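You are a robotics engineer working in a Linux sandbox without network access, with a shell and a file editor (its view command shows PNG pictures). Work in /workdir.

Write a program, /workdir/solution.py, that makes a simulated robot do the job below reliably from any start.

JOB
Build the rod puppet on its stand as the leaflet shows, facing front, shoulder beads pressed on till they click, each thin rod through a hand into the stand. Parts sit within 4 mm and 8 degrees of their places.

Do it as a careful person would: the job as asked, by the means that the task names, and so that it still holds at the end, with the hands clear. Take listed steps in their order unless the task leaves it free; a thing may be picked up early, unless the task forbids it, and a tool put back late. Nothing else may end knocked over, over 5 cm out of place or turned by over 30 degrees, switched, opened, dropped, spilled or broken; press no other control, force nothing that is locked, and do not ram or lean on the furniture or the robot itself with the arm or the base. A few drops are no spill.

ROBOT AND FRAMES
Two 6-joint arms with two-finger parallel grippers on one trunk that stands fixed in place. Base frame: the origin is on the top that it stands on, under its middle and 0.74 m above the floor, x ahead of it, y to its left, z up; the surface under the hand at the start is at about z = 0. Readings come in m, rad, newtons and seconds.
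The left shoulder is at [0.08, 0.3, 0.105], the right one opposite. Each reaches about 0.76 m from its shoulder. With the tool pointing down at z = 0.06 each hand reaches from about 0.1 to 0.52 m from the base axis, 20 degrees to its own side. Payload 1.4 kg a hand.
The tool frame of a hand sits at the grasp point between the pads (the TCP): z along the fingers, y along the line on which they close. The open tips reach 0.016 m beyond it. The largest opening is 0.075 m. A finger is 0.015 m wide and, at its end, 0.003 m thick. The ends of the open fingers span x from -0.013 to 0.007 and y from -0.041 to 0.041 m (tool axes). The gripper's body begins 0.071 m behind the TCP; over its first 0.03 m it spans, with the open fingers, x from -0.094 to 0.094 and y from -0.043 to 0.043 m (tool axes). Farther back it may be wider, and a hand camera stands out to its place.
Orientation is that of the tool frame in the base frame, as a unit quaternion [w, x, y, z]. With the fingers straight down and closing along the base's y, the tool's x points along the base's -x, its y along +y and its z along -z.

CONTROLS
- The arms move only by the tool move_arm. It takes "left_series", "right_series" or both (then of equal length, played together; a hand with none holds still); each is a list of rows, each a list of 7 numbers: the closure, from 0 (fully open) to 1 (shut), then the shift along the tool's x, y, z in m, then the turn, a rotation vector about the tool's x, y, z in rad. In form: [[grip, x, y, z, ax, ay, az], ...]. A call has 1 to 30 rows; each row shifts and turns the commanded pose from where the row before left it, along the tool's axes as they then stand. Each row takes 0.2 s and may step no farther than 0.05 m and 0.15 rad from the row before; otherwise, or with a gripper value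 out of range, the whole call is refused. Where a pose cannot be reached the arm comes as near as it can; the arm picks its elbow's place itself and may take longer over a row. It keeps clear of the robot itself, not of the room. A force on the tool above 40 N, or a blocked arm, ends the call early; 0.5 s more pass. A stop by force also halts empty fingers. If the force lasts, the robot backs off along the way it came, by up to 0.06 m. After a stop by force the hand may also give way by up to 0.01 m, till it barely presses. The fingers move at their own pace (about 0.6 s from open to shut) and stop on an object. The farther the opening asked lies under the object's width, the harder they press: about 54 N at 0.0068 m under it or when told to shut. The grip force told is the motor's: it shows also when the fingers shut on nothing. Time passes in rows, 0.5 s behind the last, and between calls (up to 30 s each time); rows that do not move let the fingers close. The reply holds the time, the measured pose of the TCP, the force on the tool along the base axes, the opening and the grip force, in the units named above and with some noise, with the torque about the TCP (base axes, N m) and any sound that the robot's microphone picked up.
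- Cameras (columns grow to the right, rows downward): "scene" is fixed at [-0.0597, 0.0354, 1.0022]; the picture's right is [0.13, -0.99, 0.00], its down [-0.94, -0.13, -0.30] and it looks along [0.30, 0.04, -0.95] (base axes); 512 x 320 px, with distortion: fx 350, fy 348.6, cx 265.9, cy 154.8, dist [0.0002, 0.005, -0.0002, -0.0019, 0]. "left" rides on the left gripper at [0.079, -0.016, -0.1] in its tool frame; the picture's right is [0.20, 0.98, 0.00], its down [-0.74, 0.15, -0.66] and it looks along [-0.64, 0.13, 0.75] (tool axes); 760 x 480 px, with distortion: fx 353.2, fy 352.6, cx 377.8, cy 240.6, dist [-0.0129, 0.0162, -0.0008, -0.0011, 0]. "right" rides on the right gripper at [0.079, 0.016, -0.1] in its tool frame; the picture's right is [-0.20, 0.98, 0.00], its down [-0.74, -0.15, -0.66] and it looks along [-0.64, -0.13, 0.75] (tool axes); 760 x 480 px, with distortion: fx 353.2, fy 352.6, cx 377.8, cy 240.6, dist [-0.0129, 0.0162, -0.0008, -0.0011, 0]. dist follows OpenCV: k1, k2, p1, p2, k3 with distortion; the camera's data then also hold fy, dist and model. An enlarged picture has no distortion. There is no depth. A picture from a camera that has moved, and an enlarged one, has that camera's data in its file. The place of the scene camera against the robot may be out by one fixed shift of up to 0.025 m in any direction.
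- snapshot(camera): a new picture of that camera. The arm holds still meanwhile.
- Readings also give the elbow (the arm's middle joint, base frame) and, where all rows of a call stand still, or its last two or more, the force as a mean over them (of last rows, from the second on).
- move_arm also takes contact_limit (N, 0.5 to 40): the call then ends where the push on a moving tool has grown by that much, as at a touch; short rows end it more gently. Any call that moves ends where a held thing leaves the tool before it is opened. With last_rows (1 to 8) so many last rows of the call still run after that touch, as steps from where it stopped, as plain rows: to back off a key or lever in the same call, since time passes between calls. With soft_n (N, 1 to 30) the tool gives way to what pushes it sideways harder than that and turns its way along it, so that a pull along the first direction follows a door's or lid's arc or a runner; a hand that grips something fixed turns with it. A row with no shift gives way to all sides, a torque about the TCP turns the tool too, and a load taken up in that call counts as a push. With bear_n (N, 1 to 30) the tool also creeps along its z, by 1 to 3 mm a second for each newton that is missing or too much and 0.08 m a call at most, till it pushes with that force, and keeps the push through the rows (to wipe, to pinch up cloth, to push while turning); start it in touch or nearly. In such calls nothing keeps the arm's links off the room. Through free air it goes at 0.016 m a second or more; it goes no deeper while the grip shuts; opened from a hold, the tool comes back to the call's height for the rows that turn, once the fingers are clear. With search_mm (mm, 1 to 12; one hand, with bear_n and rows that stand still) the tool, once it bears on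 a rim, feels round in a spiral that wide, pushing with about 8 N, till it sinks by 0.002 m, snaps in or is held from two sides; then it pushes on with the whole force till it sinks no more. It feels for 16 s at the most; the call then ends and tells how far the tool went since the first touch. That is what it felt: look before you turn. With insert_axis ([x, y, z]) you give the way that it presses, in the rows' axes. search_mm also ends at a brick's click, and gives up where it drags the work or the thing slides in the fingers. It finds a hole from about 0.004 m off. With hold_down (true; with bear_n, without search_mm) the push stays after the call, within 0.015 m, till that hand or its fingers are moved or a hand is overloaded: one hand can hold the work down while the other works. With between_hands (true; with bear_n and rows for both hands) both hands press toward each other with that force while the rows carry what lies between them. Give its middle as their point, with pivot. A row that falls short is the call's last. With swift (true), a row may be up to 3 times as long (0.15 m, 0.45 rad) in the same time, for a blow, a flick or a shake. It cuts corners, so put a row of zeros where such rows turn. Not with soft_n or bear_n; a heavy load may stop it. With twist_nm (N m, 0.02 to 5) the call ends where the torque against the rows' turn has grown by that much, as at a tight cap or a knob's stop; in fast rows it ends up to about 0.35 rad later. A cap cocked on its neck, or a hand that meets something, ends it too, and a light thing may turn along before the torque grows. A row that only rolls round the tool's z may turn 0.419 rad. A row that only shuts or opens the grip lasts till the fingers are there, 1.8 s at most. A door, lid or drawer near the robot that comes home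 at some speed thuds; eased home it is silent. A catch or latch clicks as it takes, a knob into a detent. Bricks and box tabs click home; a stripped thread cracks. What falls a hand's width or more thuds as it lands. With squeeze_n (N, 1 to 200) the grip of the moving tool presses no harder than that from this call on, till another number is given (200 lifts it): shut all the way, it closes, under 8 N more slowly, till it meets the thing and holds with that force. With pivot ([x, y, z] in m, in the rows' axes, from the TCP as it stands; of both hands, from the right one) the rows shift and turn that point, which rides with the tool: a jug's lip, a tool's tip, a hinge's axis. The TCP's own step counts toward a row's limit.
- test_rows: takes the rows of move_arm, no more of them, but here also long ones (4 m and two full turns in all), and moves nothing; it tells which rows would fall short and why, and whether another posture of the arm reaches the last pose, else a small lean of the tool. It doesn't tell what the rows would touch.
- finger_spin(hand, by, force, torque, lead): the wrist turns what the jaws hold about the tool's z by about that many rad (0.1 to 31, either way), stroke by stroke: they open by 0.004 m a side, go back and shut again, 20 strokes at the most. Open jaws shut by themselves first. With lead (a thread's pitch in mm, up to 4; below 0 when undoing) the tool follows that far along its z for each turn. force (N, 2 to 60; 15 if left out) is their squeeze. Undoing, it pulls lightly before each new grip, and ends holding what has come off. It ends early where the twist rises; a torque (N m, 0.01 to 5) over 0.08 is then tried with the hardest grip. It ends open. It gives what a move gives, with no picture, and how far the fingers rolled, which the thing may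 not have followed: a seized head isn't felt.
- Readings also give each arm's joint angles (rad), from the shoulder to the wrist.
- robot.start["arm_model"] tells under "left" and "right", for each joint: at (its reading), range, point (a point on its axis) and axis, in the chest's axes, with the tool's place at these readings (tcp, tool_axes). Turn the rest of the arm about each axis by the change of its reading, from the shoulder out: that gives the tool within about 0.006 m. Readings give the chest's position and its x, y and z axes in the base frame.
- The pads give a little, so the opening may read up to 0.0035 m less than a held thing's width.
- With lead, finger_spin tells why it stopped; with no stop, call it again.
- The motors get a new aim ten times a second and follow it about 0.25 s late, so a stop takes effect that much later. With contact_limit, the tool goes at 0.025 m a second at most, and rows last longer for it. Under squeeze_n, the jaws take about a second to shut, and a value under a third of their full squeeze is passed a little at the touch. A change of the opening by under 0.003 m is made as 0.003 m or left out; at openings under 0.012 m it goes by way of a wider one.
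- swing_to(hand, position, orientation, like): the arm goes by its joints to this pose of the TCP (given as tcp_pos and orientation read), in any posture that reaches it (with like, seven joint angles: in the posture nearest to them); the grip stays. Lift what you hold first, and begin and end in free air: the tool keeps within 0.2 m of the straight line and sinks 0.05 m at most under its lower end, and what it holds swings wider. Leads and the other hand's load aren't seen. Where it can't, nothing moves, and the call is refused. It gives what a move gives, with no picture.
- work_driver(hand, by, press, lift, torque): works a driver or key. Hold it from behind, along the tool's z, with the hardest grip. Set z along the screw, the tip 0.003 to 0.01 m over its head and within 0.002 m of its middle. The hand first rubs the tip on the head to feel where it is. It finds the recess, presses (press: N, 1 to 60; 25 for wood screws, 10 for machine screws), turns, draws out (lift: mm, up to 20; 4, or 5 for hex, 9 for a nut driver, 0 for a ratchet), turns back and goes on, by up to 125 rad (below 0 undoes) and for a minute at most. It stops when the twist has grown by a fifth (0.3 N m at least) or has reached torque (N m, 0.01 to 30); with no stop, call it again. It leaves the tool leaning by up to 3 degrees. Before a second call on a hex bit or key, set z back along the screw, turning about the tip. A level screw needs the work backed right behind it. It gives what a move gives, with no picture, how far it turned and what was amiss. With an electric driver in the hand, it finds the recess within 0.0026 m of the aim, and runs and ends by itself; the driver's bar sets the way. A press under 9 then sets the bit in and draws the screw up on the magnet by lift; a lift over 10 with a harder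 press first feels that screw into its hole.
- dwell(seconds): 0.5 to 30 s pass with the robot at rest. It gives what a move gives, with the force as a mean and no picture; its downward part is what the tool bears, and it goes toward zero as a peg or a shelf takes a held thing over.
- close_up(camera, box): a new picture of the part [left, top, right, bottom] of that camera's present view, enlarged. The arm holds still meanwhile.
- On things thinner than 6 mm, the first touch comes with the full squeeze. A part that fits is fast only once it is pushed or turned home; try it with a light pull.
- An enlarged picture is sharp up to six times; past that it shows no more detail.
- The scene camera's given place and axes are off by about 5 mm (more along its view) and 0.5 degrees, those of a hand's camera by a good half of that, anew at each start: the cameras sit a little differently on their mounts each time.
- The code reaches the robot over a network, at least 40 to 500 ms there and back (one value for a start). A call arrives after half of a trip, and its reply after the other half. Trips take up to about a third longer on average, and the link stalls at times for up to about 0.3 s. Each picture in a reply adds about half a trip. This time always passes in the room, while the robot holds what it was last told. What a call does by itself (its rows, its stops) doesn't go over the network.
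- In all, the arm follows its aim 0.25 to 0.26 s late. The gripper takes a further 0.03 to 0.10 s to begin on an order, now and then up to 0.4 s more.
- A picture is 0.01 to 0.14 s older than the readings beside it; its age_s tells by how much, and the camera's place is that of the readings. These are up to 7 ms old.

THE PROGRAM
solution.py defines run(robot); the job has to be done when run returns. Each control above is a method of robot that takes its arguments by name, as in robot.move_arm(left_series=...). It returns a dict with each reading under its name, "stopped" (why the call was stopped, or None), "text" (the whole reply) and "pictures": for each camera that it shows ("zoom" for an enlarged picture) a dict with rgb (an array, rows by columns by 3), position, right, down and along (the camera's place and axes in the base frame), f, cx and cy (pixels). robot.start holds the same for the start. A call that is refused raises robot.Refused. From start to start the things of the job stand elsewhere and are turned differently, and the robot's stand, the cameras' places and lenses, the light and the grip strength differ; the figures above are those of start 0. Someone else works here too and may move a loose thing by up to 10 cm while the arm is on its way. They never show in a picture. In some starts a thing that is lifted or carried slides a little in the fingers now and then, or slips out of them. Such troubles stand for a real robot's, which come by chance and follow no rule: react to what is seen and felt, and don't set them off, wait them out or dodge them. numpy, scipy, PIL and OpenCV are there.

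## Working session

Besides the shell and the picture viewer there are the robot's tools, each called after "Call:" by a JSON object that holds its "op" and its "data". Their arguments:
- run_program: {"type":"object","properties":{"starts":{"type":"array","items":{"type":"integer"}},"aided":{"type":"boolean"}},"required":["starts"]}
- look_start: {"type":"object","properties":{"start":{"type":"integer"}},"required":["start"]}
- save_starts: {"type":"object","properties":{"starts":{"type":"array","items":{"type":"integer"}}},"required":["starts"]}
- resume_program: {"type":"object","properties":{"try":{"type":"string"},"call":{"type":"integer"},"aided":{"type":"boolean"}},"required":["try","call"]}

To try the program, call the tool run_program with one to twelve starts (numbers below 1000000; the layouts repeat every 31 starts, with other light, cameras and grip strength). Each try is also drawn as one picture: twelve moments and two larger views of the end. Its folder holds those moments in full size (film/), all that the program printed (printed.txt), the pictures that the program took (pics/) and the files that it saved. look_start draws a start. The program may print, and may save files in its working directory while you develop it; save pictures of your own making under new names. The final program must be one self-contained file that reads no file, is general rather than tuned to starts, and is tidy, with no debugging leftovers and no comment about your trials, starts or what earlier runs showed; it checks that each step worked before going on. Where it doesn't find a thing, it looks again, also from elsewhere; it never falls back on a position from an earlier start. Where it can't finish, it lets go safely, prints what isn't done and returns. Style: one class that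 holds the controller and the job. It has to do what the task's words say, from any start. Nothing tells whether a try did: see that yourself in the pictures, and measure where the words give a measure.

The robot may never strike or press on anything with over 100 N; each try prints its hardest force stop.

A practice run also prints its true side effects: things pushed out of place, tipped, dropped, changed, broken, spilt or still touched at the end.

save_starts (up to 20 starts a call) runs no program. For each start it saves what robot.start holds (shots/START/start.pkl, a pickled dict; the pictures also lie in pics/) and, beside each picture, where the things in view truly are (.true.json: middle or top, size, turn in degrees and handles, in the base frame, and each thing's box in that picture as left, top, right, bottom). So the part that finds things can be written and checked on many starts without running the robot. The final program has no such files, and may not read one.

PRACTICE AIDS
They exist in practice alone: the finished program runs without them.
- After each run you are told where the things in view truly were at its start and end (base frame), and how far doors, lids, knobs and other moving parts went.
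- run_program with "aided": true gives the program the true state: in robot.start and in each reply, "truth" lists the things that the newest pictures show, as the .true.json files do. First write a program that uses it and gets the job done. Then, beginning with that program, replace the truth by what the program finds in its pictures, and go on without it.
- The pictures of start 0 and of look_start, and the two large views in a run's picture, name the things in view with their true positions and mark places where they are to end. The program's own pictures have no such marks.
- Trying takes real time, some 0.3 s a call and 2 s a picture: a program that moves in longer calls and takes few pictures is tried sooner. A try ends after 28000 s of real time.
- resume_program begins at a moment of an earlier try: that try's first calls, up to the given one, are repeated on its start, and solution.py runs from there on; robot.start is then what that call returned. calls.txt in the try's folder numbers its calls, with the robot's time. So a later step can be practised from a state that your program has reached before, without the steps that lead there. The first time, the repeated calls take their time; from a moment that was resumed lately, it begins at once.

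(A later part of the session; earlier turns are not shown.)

```bash
cd /workdir && ls -la . src tools && wc -l src/*.py && cat src/a_geometry.py
```

```text
.:
total 44
drwxr-xr-x  9 agent agent 4096 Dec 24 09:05 .
drwxr-xr-x 22 root  root  4096 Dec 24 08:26 ..
drwxr-xr-x  2 agent agent 4096 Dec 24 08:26 pics
drwxr-xr-x 16 agent agent 4096 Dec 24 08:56 runs
drwxr-xr-x 17 agent agent 4096 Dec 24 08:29 shots
-rw-r--r--  1 agent agent 1054 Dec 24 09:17 solution.py
drwxr-xr-x  2 agent agent 4096 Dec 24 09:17 src
drwxr-xr-x  3 agent agent 4096 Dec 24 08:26 start0
drwxr-xr-x  2 agent agent 4096 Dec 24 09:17 tmp
drwxr-xr-x  3 agent agent 4096 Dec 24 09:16 tools

src:
total 84
drwxr-xr-x 2 agent agent  4096 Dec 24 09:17 .
drwxr-xr-x 9 agent agent  4096 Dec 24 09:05 ..
-rw-r--r-- 1 agent agent 11953 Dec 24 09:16 a_geometry.py
-rw-r--r-- 1 agent agent  6902 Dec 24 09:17 b_parts.py
-rw-r--r-- 1 agent agent  8715 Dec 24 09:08 c_fitting.py
-rw-r--r-- 1 agent agent  6079 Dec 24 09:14 d_table.py
-rw-r--r-- 1 agent agent  4165 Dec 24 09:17 e_finding.py
-rw-r--r-- 1 agent agent  5484 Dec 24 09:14 f_arm.py
-rw-r--r-- 1 agent agent  6182 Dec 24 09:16 g_planning.py
-rw-r--r-- 1 agent agent 11051 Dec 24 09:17 k_job.py

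tools:
total 64
drwxr-xr-x 3 agent agent 4096 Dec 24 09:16 .
drwxr-xr-x 9 agent agent 4096 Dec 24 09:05 ..
drwxr-xr-x 2 agent agent 4096 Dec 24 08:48 __pycache__
-rw-r--r-- 1 agent agent  984 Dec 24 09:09 col.py
-rw-r--r-- 1 agent agent  225 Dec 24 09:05 ds.py
-rw-r--r-- 1 agent agent 2833 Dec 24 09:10 dv.py
-rw-r--r-- 1 agent agent  529 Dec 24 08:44 errm.py
-rw-r--r-- 1 agent agent  245 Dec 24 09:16 ga.py
-rw-r--r-- 1 agent agent 3159 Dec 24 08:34 lib.py
-rw-r--r-- 1 agent agent 3186 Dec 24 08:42 loc.py
-rw-r--r-- 1 agent agent  568 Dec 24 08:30 mont.py
-rw-r--r-- 1 agent agent 4446 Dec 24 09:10 pfit.py
-rw-r--r-- 1 agent agent 1358 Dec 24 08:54 prep.py
-rw-r--r-- 1 agent agent 1035 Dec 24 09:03 pv.py
-rw-r--r-- 1 agent agent 1083 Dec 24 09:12 shades.py
  269 src/a_geometry.py
   96 src/b_parts.py
  155 src/c_fitting.py
  112 src/d_table.py
   73 src/e_finding.py
  104 src/f_arm.py
  127 src/g_planning.py
  189 src/k_job.py
 1125 total
"""Builds the rod puppet. Lengths are in mm and angles in rad; a pose is a 4 x 4 matrix."""
import functools
import itertools
from types import SimpleNamespace as Record

import cv2
import numpy as np
from scipy import ndimage
from scipy.optimize import least_squares
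from scipy.spatial import ConvexHull
from scipy.spatial.transform import Rotation

UP = np.array([0.0, 0.0, 1.0])


# ---------------------------------------------------------------- poses and cameras

def pose(turn=None, place=(0, 0, 0)):
    result = np.eye(4)
    if turn is not None:
        result[:3, :3] = turn
    result[:3, 3] = place
    return result


def rotation(vector):
    return Rotation.from_rotvec(vector).as_matrix()


def shift(place):
    return pose(None, place)


def upright(x, y, yaw, z=0.0):
    return pose(rotation(UP * yaw), (x, y, z))


def yaw_of(frame):
    return np.arctan2(frame[1, 0], frame[0, 0])


def invert(frame):
    return np.linalg.inv(frame)


def apply(frame, points):
    return np.asarray(points, float) @ frame[:3, :3].T + frame[:3, 3]


def to_step(frame):
    """A pose as its shift and its rotation vector."""
    return np.r_[frame[:3, 3], Rotation.from_matrix(frame[:3, :3]).as_rotvec()]


def from_step(step):
    return pose(rotation(step[3:]), step[:3])


def length(vectors):
    return np.linalg.norm(vectors, axis=-1)


def unit(vectors):
    vectors = np.asarray(vectors, float)
    return vectors / np.maximum(length(vectors), 1e-12)[..., None]


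def swing(start, end):
    """The least rotation that takes one direction to another."""
    axis = np.cross(unit(start), unit(end))
    return rotation(unit(axis) * np.arctan2(length(axis), unit(start) @ unit(end)))


def project(view, points):
    local = (np.asarray(points, float) - view.pose[:3, 3]) @ view.pose[:3, :3]
    return view.f * local[..., :2] / np.maximum(local[..., 2:], 1.0) + view.centre


def sight_lines(view, pixels):
    flat = (np.asarray(pixels, float) - view.centre) / view.f
    return unit(np.concatenate([flat, np.ones_like(flat[..., :1])], -1)) @ view.pose[:3, :3].T


def on_level(view, pixels, height=0.0):
    """Where the pixels' lines of sight meet a level plane."""
    lines = sight_lines(view, pixels)
    return view.pose[:3, 3] + lines * (height - view.pose[2, 3]) / np.minimum(lines[..., 2:], -1e-3)


def inside(view, pixels, border=2):
    return np.all((pixels >= border) & (pixels <= np.array(view.size) - 1 - border), -1)


def sample(image, pixels):
    return cv2.remap(image, np.ascontiguousarray(pixels, np.float32), None, cv2.INTER_LINEAR,
                     borderMode=cv2.BORDER_REPLICATE)


def pinhole(picture):
    """A picture of the robot's as a view without distortion."""
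    rgb, f = picture["rgb"], picture["f"]
    centre = np.array([picture["cx"], picture["cy"]])
    if "dist" in picture:
        lens = np.array([[f, 0, centre[0]], [0, picture["fy"], centre[1]], [0, 0, 1]])
        ideal = np.array([[f, 0, centre[0]], [0, f, centre[1]], [0, 0, 1]])
        warp = cv2.initUndistortRectifyMap(lens, np.array(picture["dist"], float), None, ideal,
                                           rgb.shape[1::-1], cv2.CV_32FC1)
        rgb = cv2.remap(rgb, *warp, cv2.INTER_CUBIC, borderMode=cv2.BORDER_REPLICATE)
    axes = Rotation.from_matrix(np.c_[picture["right"], picture["down"], picture["along"]]).as_matrix()
    return Record(rgb=cv2.GaussianBlur(rgb, (0, 0), 0.6), f=f, centre=centre, size=rgb.shape[1::-1],
                  pose=pose(axes, 1000 * np.asarray(picture["position"])))


# ---------------------------------------------------------------- shapes

TABLE, WOOD, GOLD, RED, GREEN, BLUE, WHITE, BLACK, BROWN, BATIK, GREY, BORE = range(12)
NOTHING = -1


def lathe(profile, at=(0, 0, 0), axis=UP):
    """A turned surface as cones. Profile rows: radius, height, colour up to the next row."""
    axis, cones = unit(axis), []
    for (r0, h0, colour), (r1, h1, *_) in zip(profile, profile[1:]):
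        if h1 < h0:
            r0, h0, r1, h1 = r1, h1, r0, h0
        cones.append([*(np.array(at) + h0 * axis), *axis, max(h1 - h0, 1e-4), r0, r1, colour])
    return cones


def limb(start, end, r0, r1, bands):
    """A tapering stick. Bands: how far along it each colour begins."""
    axis = np.subtract(end, start)
    rows = [(r0 + far / length(axis) * (r1 - r0), far, colour) for far, colour in [*bands, (length(axis), None)]]
    return lathe(rows, start, axis)


def ball(at, radius, colour):
    angles = np.linspace(0, np.pi, 7)
    return lathe([(radius * np.sin(a), -radius * np.cos(a), colour) for a in angles], at)


def block(corners, colour):
    """A convex solid, with its faces' planes and its edges."""
    corners = np.array(corners, float)
    hull = ConvexHull(corners)
    edges = [np.intersect1d(hull.simplices[i], hull.simplices[j])
             for i, neighbours in enumerate(hull.neighbors) for j in neighbours
             if j > i and hull.equations[i, :3] @ hull.equations[j, :3] < 0.999]
    return Record(corners=corners, planes=np.unique(hull.equations.round(5), axis=0),
                  edges=corners[np.array(edges)], colour=colour)


def box(xs, ys, zs, colour):
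    return block(list(itertools.product(xs, ys, zs)), colour)


def shape(cones=(), blocks=()):
    cones = np.array(cones, float).reshape(-1, 10)
    base, axis, height, r0, r1 = cones[:, :3], cones[:, 3:6], cones[:, 6], cones[:, 7], cones[:, 8]
    rims = np.unique(np.r_[np.c_[base, axis, r0], np.c_[base + axis * height[:, None], axis, r1]].round(3), axis=0)
    points = np.concatenate([rims[:, :3], *(b.corners for b in blocks)])
    radii = np.r_[rims[:, 6], np.zeros(len(points) - len(rims))]
    middle = (points.min(0) + points.max(0)) / 2
    return Record(base=base, axis=axis, height=height, r0=r0, slope=(r1 - r0) / height,
                  colour=cones[:, 9].astype(int), rims=rims[rims[:, 6] > 0.5], blocks=list(blocks),
                  middle=middle, radius=(length(points - middle) + radii).max())


def hit_shape(form, eye, lines):
    """Depth and colour at which lines from one eye first meet a shape, all in its own frame."""
    depth, colour = np.full(len(lines), np.inf), np.full(len(lines), NOTHING)
    if len(form.base):
        offset = eye - form.base
        level, climb = (offset * form.axis).sum(1), lines @ form.axis.T
        radius = form.r0 + form.slope * level
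        a = 1 - climb ** 2 * (1 + form.slope ** 2)
        b = lines @ offset.T - climb * (level + form.slope * radius)
        c = (offset ** 2).sum(1) - level ** 2 - radius ** 2
        with np.errstate(invalid="ignore", divide="ignore"):
            root = np.sqrt(b * b - a * c)
            depths = np.stack([(-b - root) / a, (-b + root) / a])
            along = level + depths * climb
            depths = np.where((depths > 0) & (along >= 0) & (along <= form.height), depths, np.inf).min(0)
        depth = depths.min(1)
        colour = np.where(np.isfinite(depth), form.colour[depths.argmin(1)], NOTHING)
    for solid in form.blocks:
        rate = lines @ solid.planes[:, :3].T + 1e-12
        crossing = -(solid.planes[:, :3] @ eye + solid.planes[:, 3]) / rate
        enter, leave = np.where(rate < 0, crossing, -np.inf).max(1), np.where(rate > 0, crossing, np.inf).min(1)
        hit = (enter > 0) & (enter < leave) & (enter < depth)
        depth[hit], colour[hit] = enter[hit], solid.colour
    return depth, colour


def hit_things(things, eye, lines):
    """Depth, colour and index of the thing that each line from the eye meets first."""
    depth = np.full(len(lines), np.inf)
    colour, index = np.full(len(lines), NOTHING), np.full(len(lines), -1)
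    for k, thing in enumerate(things):
        towards = apply(thing.pose, thing.shape.middle) - eye
        near = np.flatnonzero(towards @ towards - np.maximum(lines @ towards, 0) ** 2 < thing.shape.radius ** 2)
        if len(near):
            found, paint = hit_shape(thing.shape, apply(invert(thing.pose), eye), lines[near] @ thing.pose[:3, :3])
            first = found < depth[near]
            depth[near[first]], colour[near[first]], index[near[first]] = found[first], paint[first], k
    return depth, colour, index


def gap_to_shape(form, points):
    """Distance from points in a shape's frame to the shape, its cones taken as solid."""
    gap = np.full(len(points), np.inf)
    if len(form.base):
        level = points @ form.axis.T - (form.base * form.axis).sum(1)
        square = (points ** 2).sum(1)[:, None] - 2 * points @ form.base.T + (form.base ** 2).sum(1)
        radial = np.sqrt(np.maximum(square - level ** 2, 0))
        within = np.clip(level, 0, form.height)
        capped = np.hypot(np.maximum(radial - form.r0 - form.slope * within, 0), level - within)
        foot = np.clip((level + form.slope * (radial - form.r0)) / (1 + form.slope ** 2), 0, form.height)
        gap = np.minimum(capped, np.hypot(radial - form.r0 - form.slope * foot, level - foot)).min(1)
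    for solid in form.blocks:
        gap = np.minimum(gap, (points @ solid.planes[:, :3].T + solid.planes[:, 3]).max(1))
    return gap


def line_points(form, eye, spacing):
    """Points and tangents along the rims, edges and side outlines of a shape, in its own frame."""
    points, tangents = [], []
    for rim in form.rims:
        across = swing(UP, rim[3:6])[:, :2].T
        angles = np.linspace(0, 2 * np.pi, int(np.clip(2 * np.pi * rim[6] / spacing, 12, 72)), endpoint=False)
        points.append(rim[:3] + rim[6] * np.c_[np.cos(angles), np.sin(angles)] @ across)
        tangents.append(np.c_[-np.sin(angles), np.cos(angles)] @ across)
    straight = [edge for solid in form.blocks for edge in solid.edges]
    creases = len(straight)
    for base, axis, height, r0, slope in zip(form.base, form.axis, form.height, form.r0, form.slope):
        level = (eye - base) @ axis
        out = eye - base - level * axis
        cosine = (r0 + slope * level) / max(length(out), 1e-6)
        if abs(cosine) < 1 and height > 0.3 * spacing:
            ahead, aside = unit(out), np.cross(axis, unit(out))
            for sine in np.sqrt(1 - cosine ** 2) * np.array([-1, 1]):
                spoke = cosine * ahead + sine * aside
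                straight.append((base + r0 * spoke, base + height * axis + (r0 + slope * height) * spoke))
    sharp = [np.zeros(len(p), bool) for p in points]
    for k, (start, end) in enumerate(straight):
        count = int(np.clip(round(length(end - start) / spacing), 1, 40))
        points.append(start + np.outer((np.arange(count) + 0.5) / count, end - start))
        tangents.append(np.tile(unit(end - start), (count, 1)))
        sharp.append(np.full(count, k < creases))
    return np.concatenate(points), np.concatenate(tangents), np.concatenate(sharp)


def visible_edges(thing, view, others):
    """The edges of a thing that a view should show: points, normals and the colours on their two sides."""
    eye = view.pose[:3, 3]
    spacing = max(1.2, 2.5 * length(apply(thing.pose, thing.shape.middle) - eye) / view.f)
    points, tangents, sharp = line_points(thing.shape, apply(invert(thing.pose), eye), spacing)
    points, tangents = apply(thing.pose, points), tangents @ thing.pose[:3, :3].T
    shown = inside(view, project(view, points), 4)
    points, tangents, sharp = points[shown], tangents[shown], sharp[shown]
    normals = unit(np.cross(points - eye, tangents))
    lines = unit(np.r_[points - 0.03 * normals, points + 0.03 * normals] - eye)
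    depth, colour, index = (a.reshape(2, -1) for a in hit_things([thing, *others], eye, lines))
    behind = np.minimum(depth - length(points - eye), 1e3)
    own = ((index == 0) & (behind < 3)).any(0)
    open_to_view = (behind > np.where(index == 0, -3, -0.3)).all(0)
    marked = (colour[0] != colour[1]) | (np.abs(behind[0] - behind[1]) > 6) | (sharp & (np.abs(behind) < 0.3).all(0))
    keep = own & open_to_view & marked
    return Record(points=points[keep], normals=normals[keep], colours=colour[:, keep])
```

```bash
cd /workdir && cat src/b_parts.py src/c_fitting.py
```

```text
# ---------------------------------------------------------------- the things of the job

# Each colour's shades: redness, blueness and brightness (see tones), then their deviations.
SHADES = {
    TABLE: [(0.01, 0.00, -0.07, 0.05, 0.05, 0.24)],
    WOOD: [(-0.16, -0.03, 0.53, 0.04, 0.04, 0.20), (-0.19, -0.12, 0.54, 0.05, 0.15, 0.20),
           (-0.09, -0.16, -0.02, 0.05, 0.10, 0.25)],
    GOLD: [(0.08, -0.74, -0.19, 0.05, 0.08, 0.22), (-0.02, -0.59, 0.03, 0.05, 0.09, 0.19),
           (-0.10, -0.51, 0.34, 0.04, 0.07, 0.20), (-0.16, -0.33, 0.65, 0.06, 0.11, 0.24)],
    RED: [(0.66, -0.09, -0.99, 0.10, 0.12, 0.28), (0.50, 0.10, -0.57, 0.11, 0.10, 0.22),
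          (0.30, 0.25, 0.01, 0.11, 0.05, 0.22)],
    GREEN: [(-0.49, -0.21, -0.80, 0.11, 0.07, 0.19), (-0.71, -0.07, -0.13, 0.09, 0.09, 0.27)],
    BLUE: [(-0.23, 0.42, -0.74, 0.09, 0.11, 0.29), (-0.47, 0.58, -0.37, 0.07, 0.06, 0.38)],
    WHITE: [(-0.20, 0.08, 0.18, 0.05, 0.05, 0.28), (-0.26, 0.16, 0.69, 0.04, 0.05, 0.22)],
    BLACK: [(-0.09, 0.11, -1.08, 0.10, 0.09, 0.28)],
    BROWN: [(0.06, -0.08, -0.63, 0.04, 0.05, 0.24), (-0.03, 0.03, -0.27, 0.05, 0.06, 0.19),
            (0.12, -0.15, -1.15, 0.07, 0.10, 0.25)],
    BATIK: [(0.15, -0.22, -0.93, 0.04, 0.07, 0.18), (0.05, -0.08, -0.75, 0.06, 0.07, 0.18),
            (-0.21, 0.12, 0.12, 0.05, 0.05, 0.21)],
    GREY: [(-0.29, 0.25, -0.15, 0.06, 0.08, 0.40), (-0.15, 0.10, -0.7, 0.07, 0.09, 0.30)],
    BORE: [(-0.12, 0.06, -1.20, 0.11, 0.30, 0.48), (-0.86, -0.18, -0.95, 0.06, 0.08, 0.35)],
}

# Each thing's origin is at the foot of its axis; z is up and x is its front.
STAND_TOP = 26
SOCKET_FLOOR = 6
HAND_HOLES = {"red arm": (46, -41, STAND_TOP), "blue arm": (46, 41, STAND_TOP)}
ROD_HOLES = {"main rod": (-5, -75, SOCKET_FLOOR), "first thin rod": (-5, 0, SOCKET_FLOOR),
             "second thin rod": (-5, 70, SOCKET_FLOOR)}
POSTS = {arm: (-12, 40 * side, 72) for arm, side in (("red arm", -1), ("blue arm", 1))}
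SHOULDERS = {arm: (0, 29 * side, 32) for arm, side in (("red arm", -1), ("blue arm", 1))}


def disc(radius, at, colour):
    return lathe([(radius, 0.02, colour), (0, 0.02)], at)


def puppet_arm(side, cuff):
    shoulder, elbow, hand = (0, 14.0 * side, 2.9), (-2.5, 17.1 * side, -36.0), (45.6, 10.1 * side, -45.9)
    return shape(lathe([(3.3, 0, GOLD), (7.7, 0, GOLD), (7.8, 11.6, GOLD), (6.8, 13.2, GOLD), (3.3, 13.2, BORE), (3.3, 0)])
                 + limb((0, 7 * side, 8.3), shoulder, 4.2, 5.7, [(0, WHITE)]) + ball(shoulder, 5.8, WHITE)
                 + limb(shoulder, elbow, 5.2, 4.0, [(0, WHITE), (13.9, cuff), (23.7, WHITE)]) + ball(elbow, 4.6, WHITE)
                 + limb(elbow, (40, 10.9 * side, -41.9), 4.4, 3.0, [(0, WHITE), (21.0, cuff), (37.5, WHITE)])
                 + lathe([(3.6, 0, WHITE), (5.9, 0, WHITE), (6.8, 1.6, WHITE), (6.8, 7.5, WHITE), (5.5, 9.8, WHITE),
                          (3.6, 9.4, WHITE), (3.6, 0)], hand)
                 + ball((52.8, 10.0 * side, -41.4), 4.3, WHITE))


SHAPES = {
    "stand": shape(
        disc(6.3, (0, 0, STAND_TOP), BORE) + [c for at in HAND_HOLES.values() for c in disc(2.8, at, BORE)],
        [box((-45, 68), (-70, 70), (0, STAND_TOP), BROWN),
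         box((-11.5, 11.5), (70, 92), (0, 3), GREY), box((-11.5, 11.5), (-92, -70), (0, 3), GREY)]),
    "leaflet": shape([], [block([(x, y, z) for x, z in ((0, 0), (-186, 266), (-194, 266), (-194, 0)) for y in (-210, 210)], WHITE)]),
    "rod holder": shape([], [box((-35, 35), (-110, 110), (0, 26), WOOD)]),
    "arm holder": shape(
        [c for x, y, z in POSTS.values() for c in lathe([(7.5, 15, WOOD), (7.5, z, WOOD), (2.4, z, WOOD), (2.4, 84, WOOD), (0, 84)], (x, y, 0))],
        [box((-30, 30), (-85, 85), (0, 15.1), WOOD)]),
    "main rod": shape(lathe([(0, 0, WOOD), (4.5, 0, WOOD), (6, 2.7, WOOD), (6, 187.3, WOOD), (4.5, 190, WOOD), (0, 190)])),
    "thin rod": shape(lathe([(0, 0, WOOD), (1.5, 0, WOOD), (2.5, 2, WOOD), (2.5, 110, BROWN), (6.0, 112.5, BROWN), (6.0, 124.2, BROWN),
                             (3.1, 128, BROWN), (0, 128)])),
    "skirt": shape(lathe([(6.3, 0, WOOD), (27.0, 0, BATIK), (22.9, 39, BATIK), (17.6, 78, WOOD), (6.3, 78, BORE), (6.3, 0)])),
    "sash": shape(lathe([(6.6, 0, RED), (16.6, 0, RED), (18.9, 1.2, RED), (19.6, 11.3, RED), (17.7, 14, RED), (6.8, 14, RED),
                         (6.9, 0)])),
    "torso": shape(
        lathe([(6.3, 0, GREEN), (11, 0, GREEN), (11, 50, GREEN), (6.3, 50, BORE), (6.3, 0)])
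        + [c for side in (-1, 1) for c in
           lathe([(12.0, 0, GREEN), (11.9, 9.8, GREEN), (14.4, 30.1, GREEN), (14.3, 42.8, GREEN), (10.5, 49.9, GREEN)], (0, 3.8 * side, 0))
           + disc(4, (0, 10.4 * side, 49.8), GREEN) + [c for x in (-1, 1) for c in disc(3.6, (5 * x, 8.7 * side, 49.8), GREEN)]
           + limb((0, 16 * side, 26.9), (0, 26 * side, 27.1), 5.0, 5.5, [(0, GREEN)])]
        + [c for at in SHOULDERS.values() for c in
           lathe([(0, -11.0, GOLD), (4.6, -9.3, GOLD), (7.8, -4.0, GOLD), (7.7, 0, GOLD), (3.0, 0, WOOD), (3.0, 19.7, WOOD), (2.0, 21.2, WOOD), (0, 21.5)], at)]),
    "red arm": puppet_arm(-1, RED),
    "blue arm": puppet_arm(1, BLUE),
    "bead": shape(lathe([(0, 0, RED), (5.5, 0, RED), (7.0, 2.1, RED), (7.2, 10.7, RED), (6.4, 11.9, GOLD), (3.2, 15, GOLD), (0, 15)])),
    "collar": shape(lathe([(6.3, 0, BLUE), (17.2, 0, BLUE), (17.0, 9.0, GOLD), (9.3, 12, GOLD), (6.3, 12, BORE), (6.3, 0)])),
    "head": shape(
        lathe([(0, 0, WHITE), (11.9, 0, WHITE), (10.7, 14.0, WHITE), (11, 20)])
        + lathe([(9.2, 14, WHITE), (14.3, 20, WHITE), (16.5, 28, WHITE), (17.0, 38, WHITE), (15.2, 51)], (3.3, 0, 0))
        + [c for side in (-1, 1) for c in
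           lathe([(16.4, 47.7, GOLD), (19.4, 54, GOLD), (19.1, 58.9, GOLD), (0, 60.0)], (2.4 * side, 0, 0))]
        + lathe([(5.0, 59, WOOD), (5.0, 69.2, WOOD), (3.7, 72, WOOD), (0, 72)])
        + lathe([(7.1, 17, BLACK), (14.0, 24, BLACK), (17.7, 34, BLACK), (16.9, 44, BLACK), (15.7, 51)], (-7.6, 0, 0))
        + limb((17.8, 0, 42), (26.2, 0, 31.4), 1.9, 2.5, [(0, WHITE)]) + ball((26.6, 0, 31.0), 2.6, WHITE)
        + limb((-23.0, 0, 32.0), (-30.2, 0, 44.5), 6.5, 4.8, [(0, BLACK)]) + ball((-30.2, 0, 44.7), 4.7, BLACK)
        + limb((-29.6, 0, 44.6), (-24.8, 0, 53.4), 4.5, 2.6, [(0, BLACK)])
        + [c for side in (-1, 1) for c in
           lathe([(0, 25.3, GOLD), (5.7, 31, GOLD), (6.9, 38, GOLD), (6.0, 45, GOLD), (0, 49.0)], (-3.3, 15.2 * side, 0))]),
    "crown": shape(lathe([(0, 0, GOLD), (18.1, 0, GOLD), (18.6, 4.7, GREEN), (18.6, 8.0, GOLD), (18.6, 12.2, GOLD), (15.5, 16.0, RED),
                          (16.2, 22.1, RED), (14.6, 24.5, GOLD), (8.9, 32.1, GOLD), (4.1, 36.0, GOLD), (5.7, 38.0, GOLD), (2.0, 42, GOLD), (0, 42)])),
}
ROUND = {"main rod", "thin rod", "skirt", "sash", "bead", "collar", "crown"}


def thing_at(kind, frame, doubt=None):
    return Record(kind=kind, shape=SHAPES[kind], pose=frame, doubt=doubt, support=0.0, shown=0)
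# ---------------------------------------------------------------- fitting things to pictures

TONE_LOW, TONE_STEP, TONE_COUNT = np.array([-1.6, -1.2, -2.4]), np.array([0.05, 0.04, 0.1]), np.array([60, 60, 40])


def tones(view, pixels):
    """Redness, blueness and brightness at the pixels, as logarithms relative to the table's colour."""
    levels = np.log(sample(view.rgb, pixels) + np.float32(8)) - view.balance
    levels[..., [0, 2]] -= levels[..., [1]]
    return levels[..., [0, 2, 1]]


def likeness_table():
    """For every colour, how well each tone suits it, from 0 to 1. The last row, for NOTHING, is all ones."""
    cells = TONE_LOW + (np.indices(TONE_COUNT).reshape(3, -1).T + 0.5) * TONE_STEP
    rows = [np.min([(((cells - shade[:3]) / shade[3:]) ** 2).sum(1) for shade in SHADES[colour]], 0)
            for colour in sorted(SHADES)]
    return np.exp(-0.25 * np.maximum(np.array([*rows, 0 * rows[0]]) - 4, 0)).astype(np.float32)


LIKENESS = likeness_table()


def tone_cells(tone):
    cell = np.clip((tone - TONE_LOW) / TONE_STEP, 0, TONE_COUNT - 1).astype(int)
    return (cell[..., 0] * TONE_COUNT[1] + cell[..., 1]) * TONE_COUNT[2] + cell[..., 2]


def edge_scores(view, edges, pixels, reach):
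    """From 0 to 1, how much the picture looks like these edges when they are laid at these pixels."""
    sides = [tones(view, pixels + sign * edges.across * reach) for sign in (-1, 1)]
    cells = [tone_cells(side) for side in sides]
    contrast = (sides[0] - sides[1]) ** 2 @ np.array([2.0, 2.0, 1.0])
    score = contrast / (contrast + 0.012)
    for k in (0, 1):
        known = 0.1 + 0.9 * LIKENESS[edges.colours[k], cells[k]]
        score *= np.where(edges.colours[k] == NOTHING, 1 - 0.5 * LIKENESS[edges.colours[1 - k], cells[k]], known)
    return score


def expected_edges(thing, view, things, most):
    """A thing's visible edges with their pixels and with how these move as the thing moves."""
    edges = visible_edges(thing, view, [t for t in [*things, *view.robot] if t is not thing])
    if len(edges.points) < 6:
        return None
    chosen = np.unique(np.linspace(0, len(edges.points) - 1, most).astype(int))
    points, normals = edges.points[chosen], edges.normals[chosen]
    axes = thing.pose[:3, :3].T
    moves = np.concatenate([np.broadcast_to(axes[:, None], (3, *points.shape)),
                            np.cross(axes[:, None], points - thing.pose[:3, 3])])
    pixels = project(view, points)
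    along = unit(project(view, points + 0.01 * unit(np.cross(normals, points - view.pose[:3, 3]))) - pixels)
    across = along[:, ::-1] * [1, -1]
    scale = ((project(view, points + 0.01 * normals) - pixels) * across).sum(1) / 0.01
    return Record(points=points, normals=normals, colours=edges.colours[:, chosen], pixels=pixels, moves=moves,
                  across=across * np.sign(scale)[:, None], scale=np.abs(scale),
                  flow=(project(view, points + 1e-4 * moves) - pixels) / 1e-4)


def search(thing, views, things, rounds=4, tries=250):
    """Moves a thing, within its doubt, to where its edges suit the views best. Gives the score there."""
    shown = [(view, edges) for view in views if (edges := expected_edges(thing, view, things, 70))]
    if not shown:
        return 0.0
    chance = np.random.default_rng(0)
    root = np.linalg.cholesky(thing.doubt)
    best, spread, score = np.zeros(6), 1.3 * np.eye(6), 0.0
    for _ in range(rounds):
        guesses = best + chance.normal(size=(tries, 6)) @ spread.T * np.linspace(0, 1.2, tries)[:, None] ** 0.5
        scores = -0.002 * (guesses ** 2).sum(1)
        for view, edges in shown:
            blur = np.sqrt(np.mean(np.tensordot((root @ spread).T, edges.flow, 1) ** 2) * 6)
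            reach = np.maximum(np.clip(0.5 * blur, 0.5 * edges.scale, thing.shape.radius / 14 * edges.scale), 1.8)
            pixels = edges.pixels + np.tensordot(guesses @ root.T, edges.flow, 1)
            scores += edge_scores(view, edges, pixels, reach[:, None]).sum(1) / sum(len(e.points) for _, e in shown)
        elite = guesses[np.argsort(-scores)[:tries // 14]]
        best, score = elite[0], scores.max()
        spread = np.linalg.cholesky(0.35 * np.cov(elite.T) + 0.05 * spread @ spread.T)
    thing.pose = thing.pose @ from_step(root @ best)
    return score


def measure_edges(view, edges, reach):
    """How far each edge truly lies from where it is expected (mm), and how clear it is."""
    span = np.maximum(reach * edges.scale, 1.5)
    offsets = np.linspace(-1.3, 1.3, 23)[:, None] * span
    pixels = edges.pixels + offsets[..., None] * edges.across
    stride = np.maximum(0.12 * span, 1)[:, None] * edges.across
    slope = length(sum(sample(view.rgb, pixels + aside + stride).astype(float) - sample(view.rgb, pixels + aside - stride)
                       for aside in np.multiply.outer([-1.5, 0, 1.5], edges.across[:, ::-1] * [1, -1])))
    before, here, after = slope[:-2], slope[1:-1], slope[2:]
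    clear = edge_scores(view, edges, pixels[1:-1], np.maximum(0.6 * edges.scale, 2)[:, None])
    clear *= (here >= before) & (here > after)
    peak = np.argmax(clear * np.sqrt(here) * np.exp(-0.5 * (offsets[1:-1] / span) ** 2), 0), np.arange(len(span))
    between = (after[peak] - before[peak]) / np.maximum(2 * (2 * here[peak] - before[peak] - after[peak]), 1e-6)
    found = offsets[1:-1][peak] + np.clip(between, -0.5, 0.5) * (offsets[1] - offsets[0])
    return found / edges.scale, clear[peak] * np.minimum(here[peak] / 20, 1)


def refine(movers, views, things, priors):
    """Fits several things to the edges in several views at once, allowing for a small error of each view.

    Sets each thing's pose, doubt and support (how much of its outline the pictures bear out)."""
    count = 6 * len(movers)
    size = count + len(views) * (3 + len(movers))
    errors = np.zeros(size - count)
    for reach in (1.8, 1.0, 0.6):
        rows, gaps, weights, noises, tally = [], [], [], [], np.zeros((len(movers), 2))
        for (v, view), (m, thing) in itertools.product(enumerate(views), enumerate(movers)):
            edges = expected_edges(thing, view, things, 260)
            if not edges:
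                continue
            row, first = np.zeros((len(edges.points), size)), count + v * (3 + len(movers))
            row[:, 6 * m:6 * m + 6] = (edges.moves * edges.normals).sum(2).T
            row[:, first:first + 3] = edges.normals * view.error
            outward = ((edges.points - edges.points.mean(0)) * edges.normals).sum(1)
            noise = np.hypot(0.15, 0.25 / edges.scale)
            row[:, first + 3 + m] = 0.6 * noise * outward / (np.abs(outward).mean() + 0.1)
            known = row[:, count:] @ errors
            edges.pixels = edges.pixels + (known * edges.scale)[:, None] * edges.across
            gap, clear = measure_edges(view, edges, reach)
            tally[m] += clear.sum(), len(clear)
            rows.append(row), gaps.append(gap + known), noises.append(noise)
            weights.append(clear ** 2 * min(1, 50 / len(clear)) / noise ** 2)
        for thing, (borne, expected) in zip(movers, tally):
            thing.support, thing.shown = borne / max(expected, 12), int(expected)
        if not rows:
            return
        rows, gaps, weights, noises = map(np.concatenate, (rows, gaps, weights, noises))
        belief, start, step = np.eye(size), np.zeros(size), np.r_[np.zeros(count), errors]
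        for m, (thing, (prior, doubt)) in enumerate(zip(movers, priors)):
            belief[6 * m:6 * m + 6, 6 * m:6 * m + 6] = np.linalg.inv(doubt)
            start[6 * m:6 * m + 6] = to_step(invert(thing.pose) @ prior)
        for width in np.geomspace(4 * reach, 1.3, 6):
            weighted = rows.T * weights / (1 + ((gaps - rows @ step) / (width * noises)) ** 2 / 2) ** 2
            doubt = np.linalg.inv(belief + weighted @ rows)
            step = doubt @ (belief @ start + weighted @ gaps)
        errors = step[count:]
        for m, thing in enumerate(movers):
            thing.pose = thing.pose @ from_step(step[6 * m:6 * m + 6])
            thing.doubt = doubt[6 * m:6 * m + 6, 6 * m:6 * m + 6]


def fit(movers, views, things):
    priors = [(thing.pose, thing.doubt) for thing in movers]
    for thing in movers:
        search(thing, views, things)
    refine(movers, views, things, priors)


def doubt_of(shifts, turns, about=np.eye(4)):
    """Covariance of a thing's pose from deviations in mm and degrees along the axes of a frame fixed to it."""
    turn, lever = about[:3, :3], np.cross(np.eye(3), about[:3, 3])
    carry = np.block([[turn, lever @ turn], [np.zeros((3, 3)), turn]])
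    return carry @ np.diag(np.r_[np.broadcast_to(shifts, 3), np.radians(np.broadcast_to(turns, 3))] ** 2) @ carry.T
```

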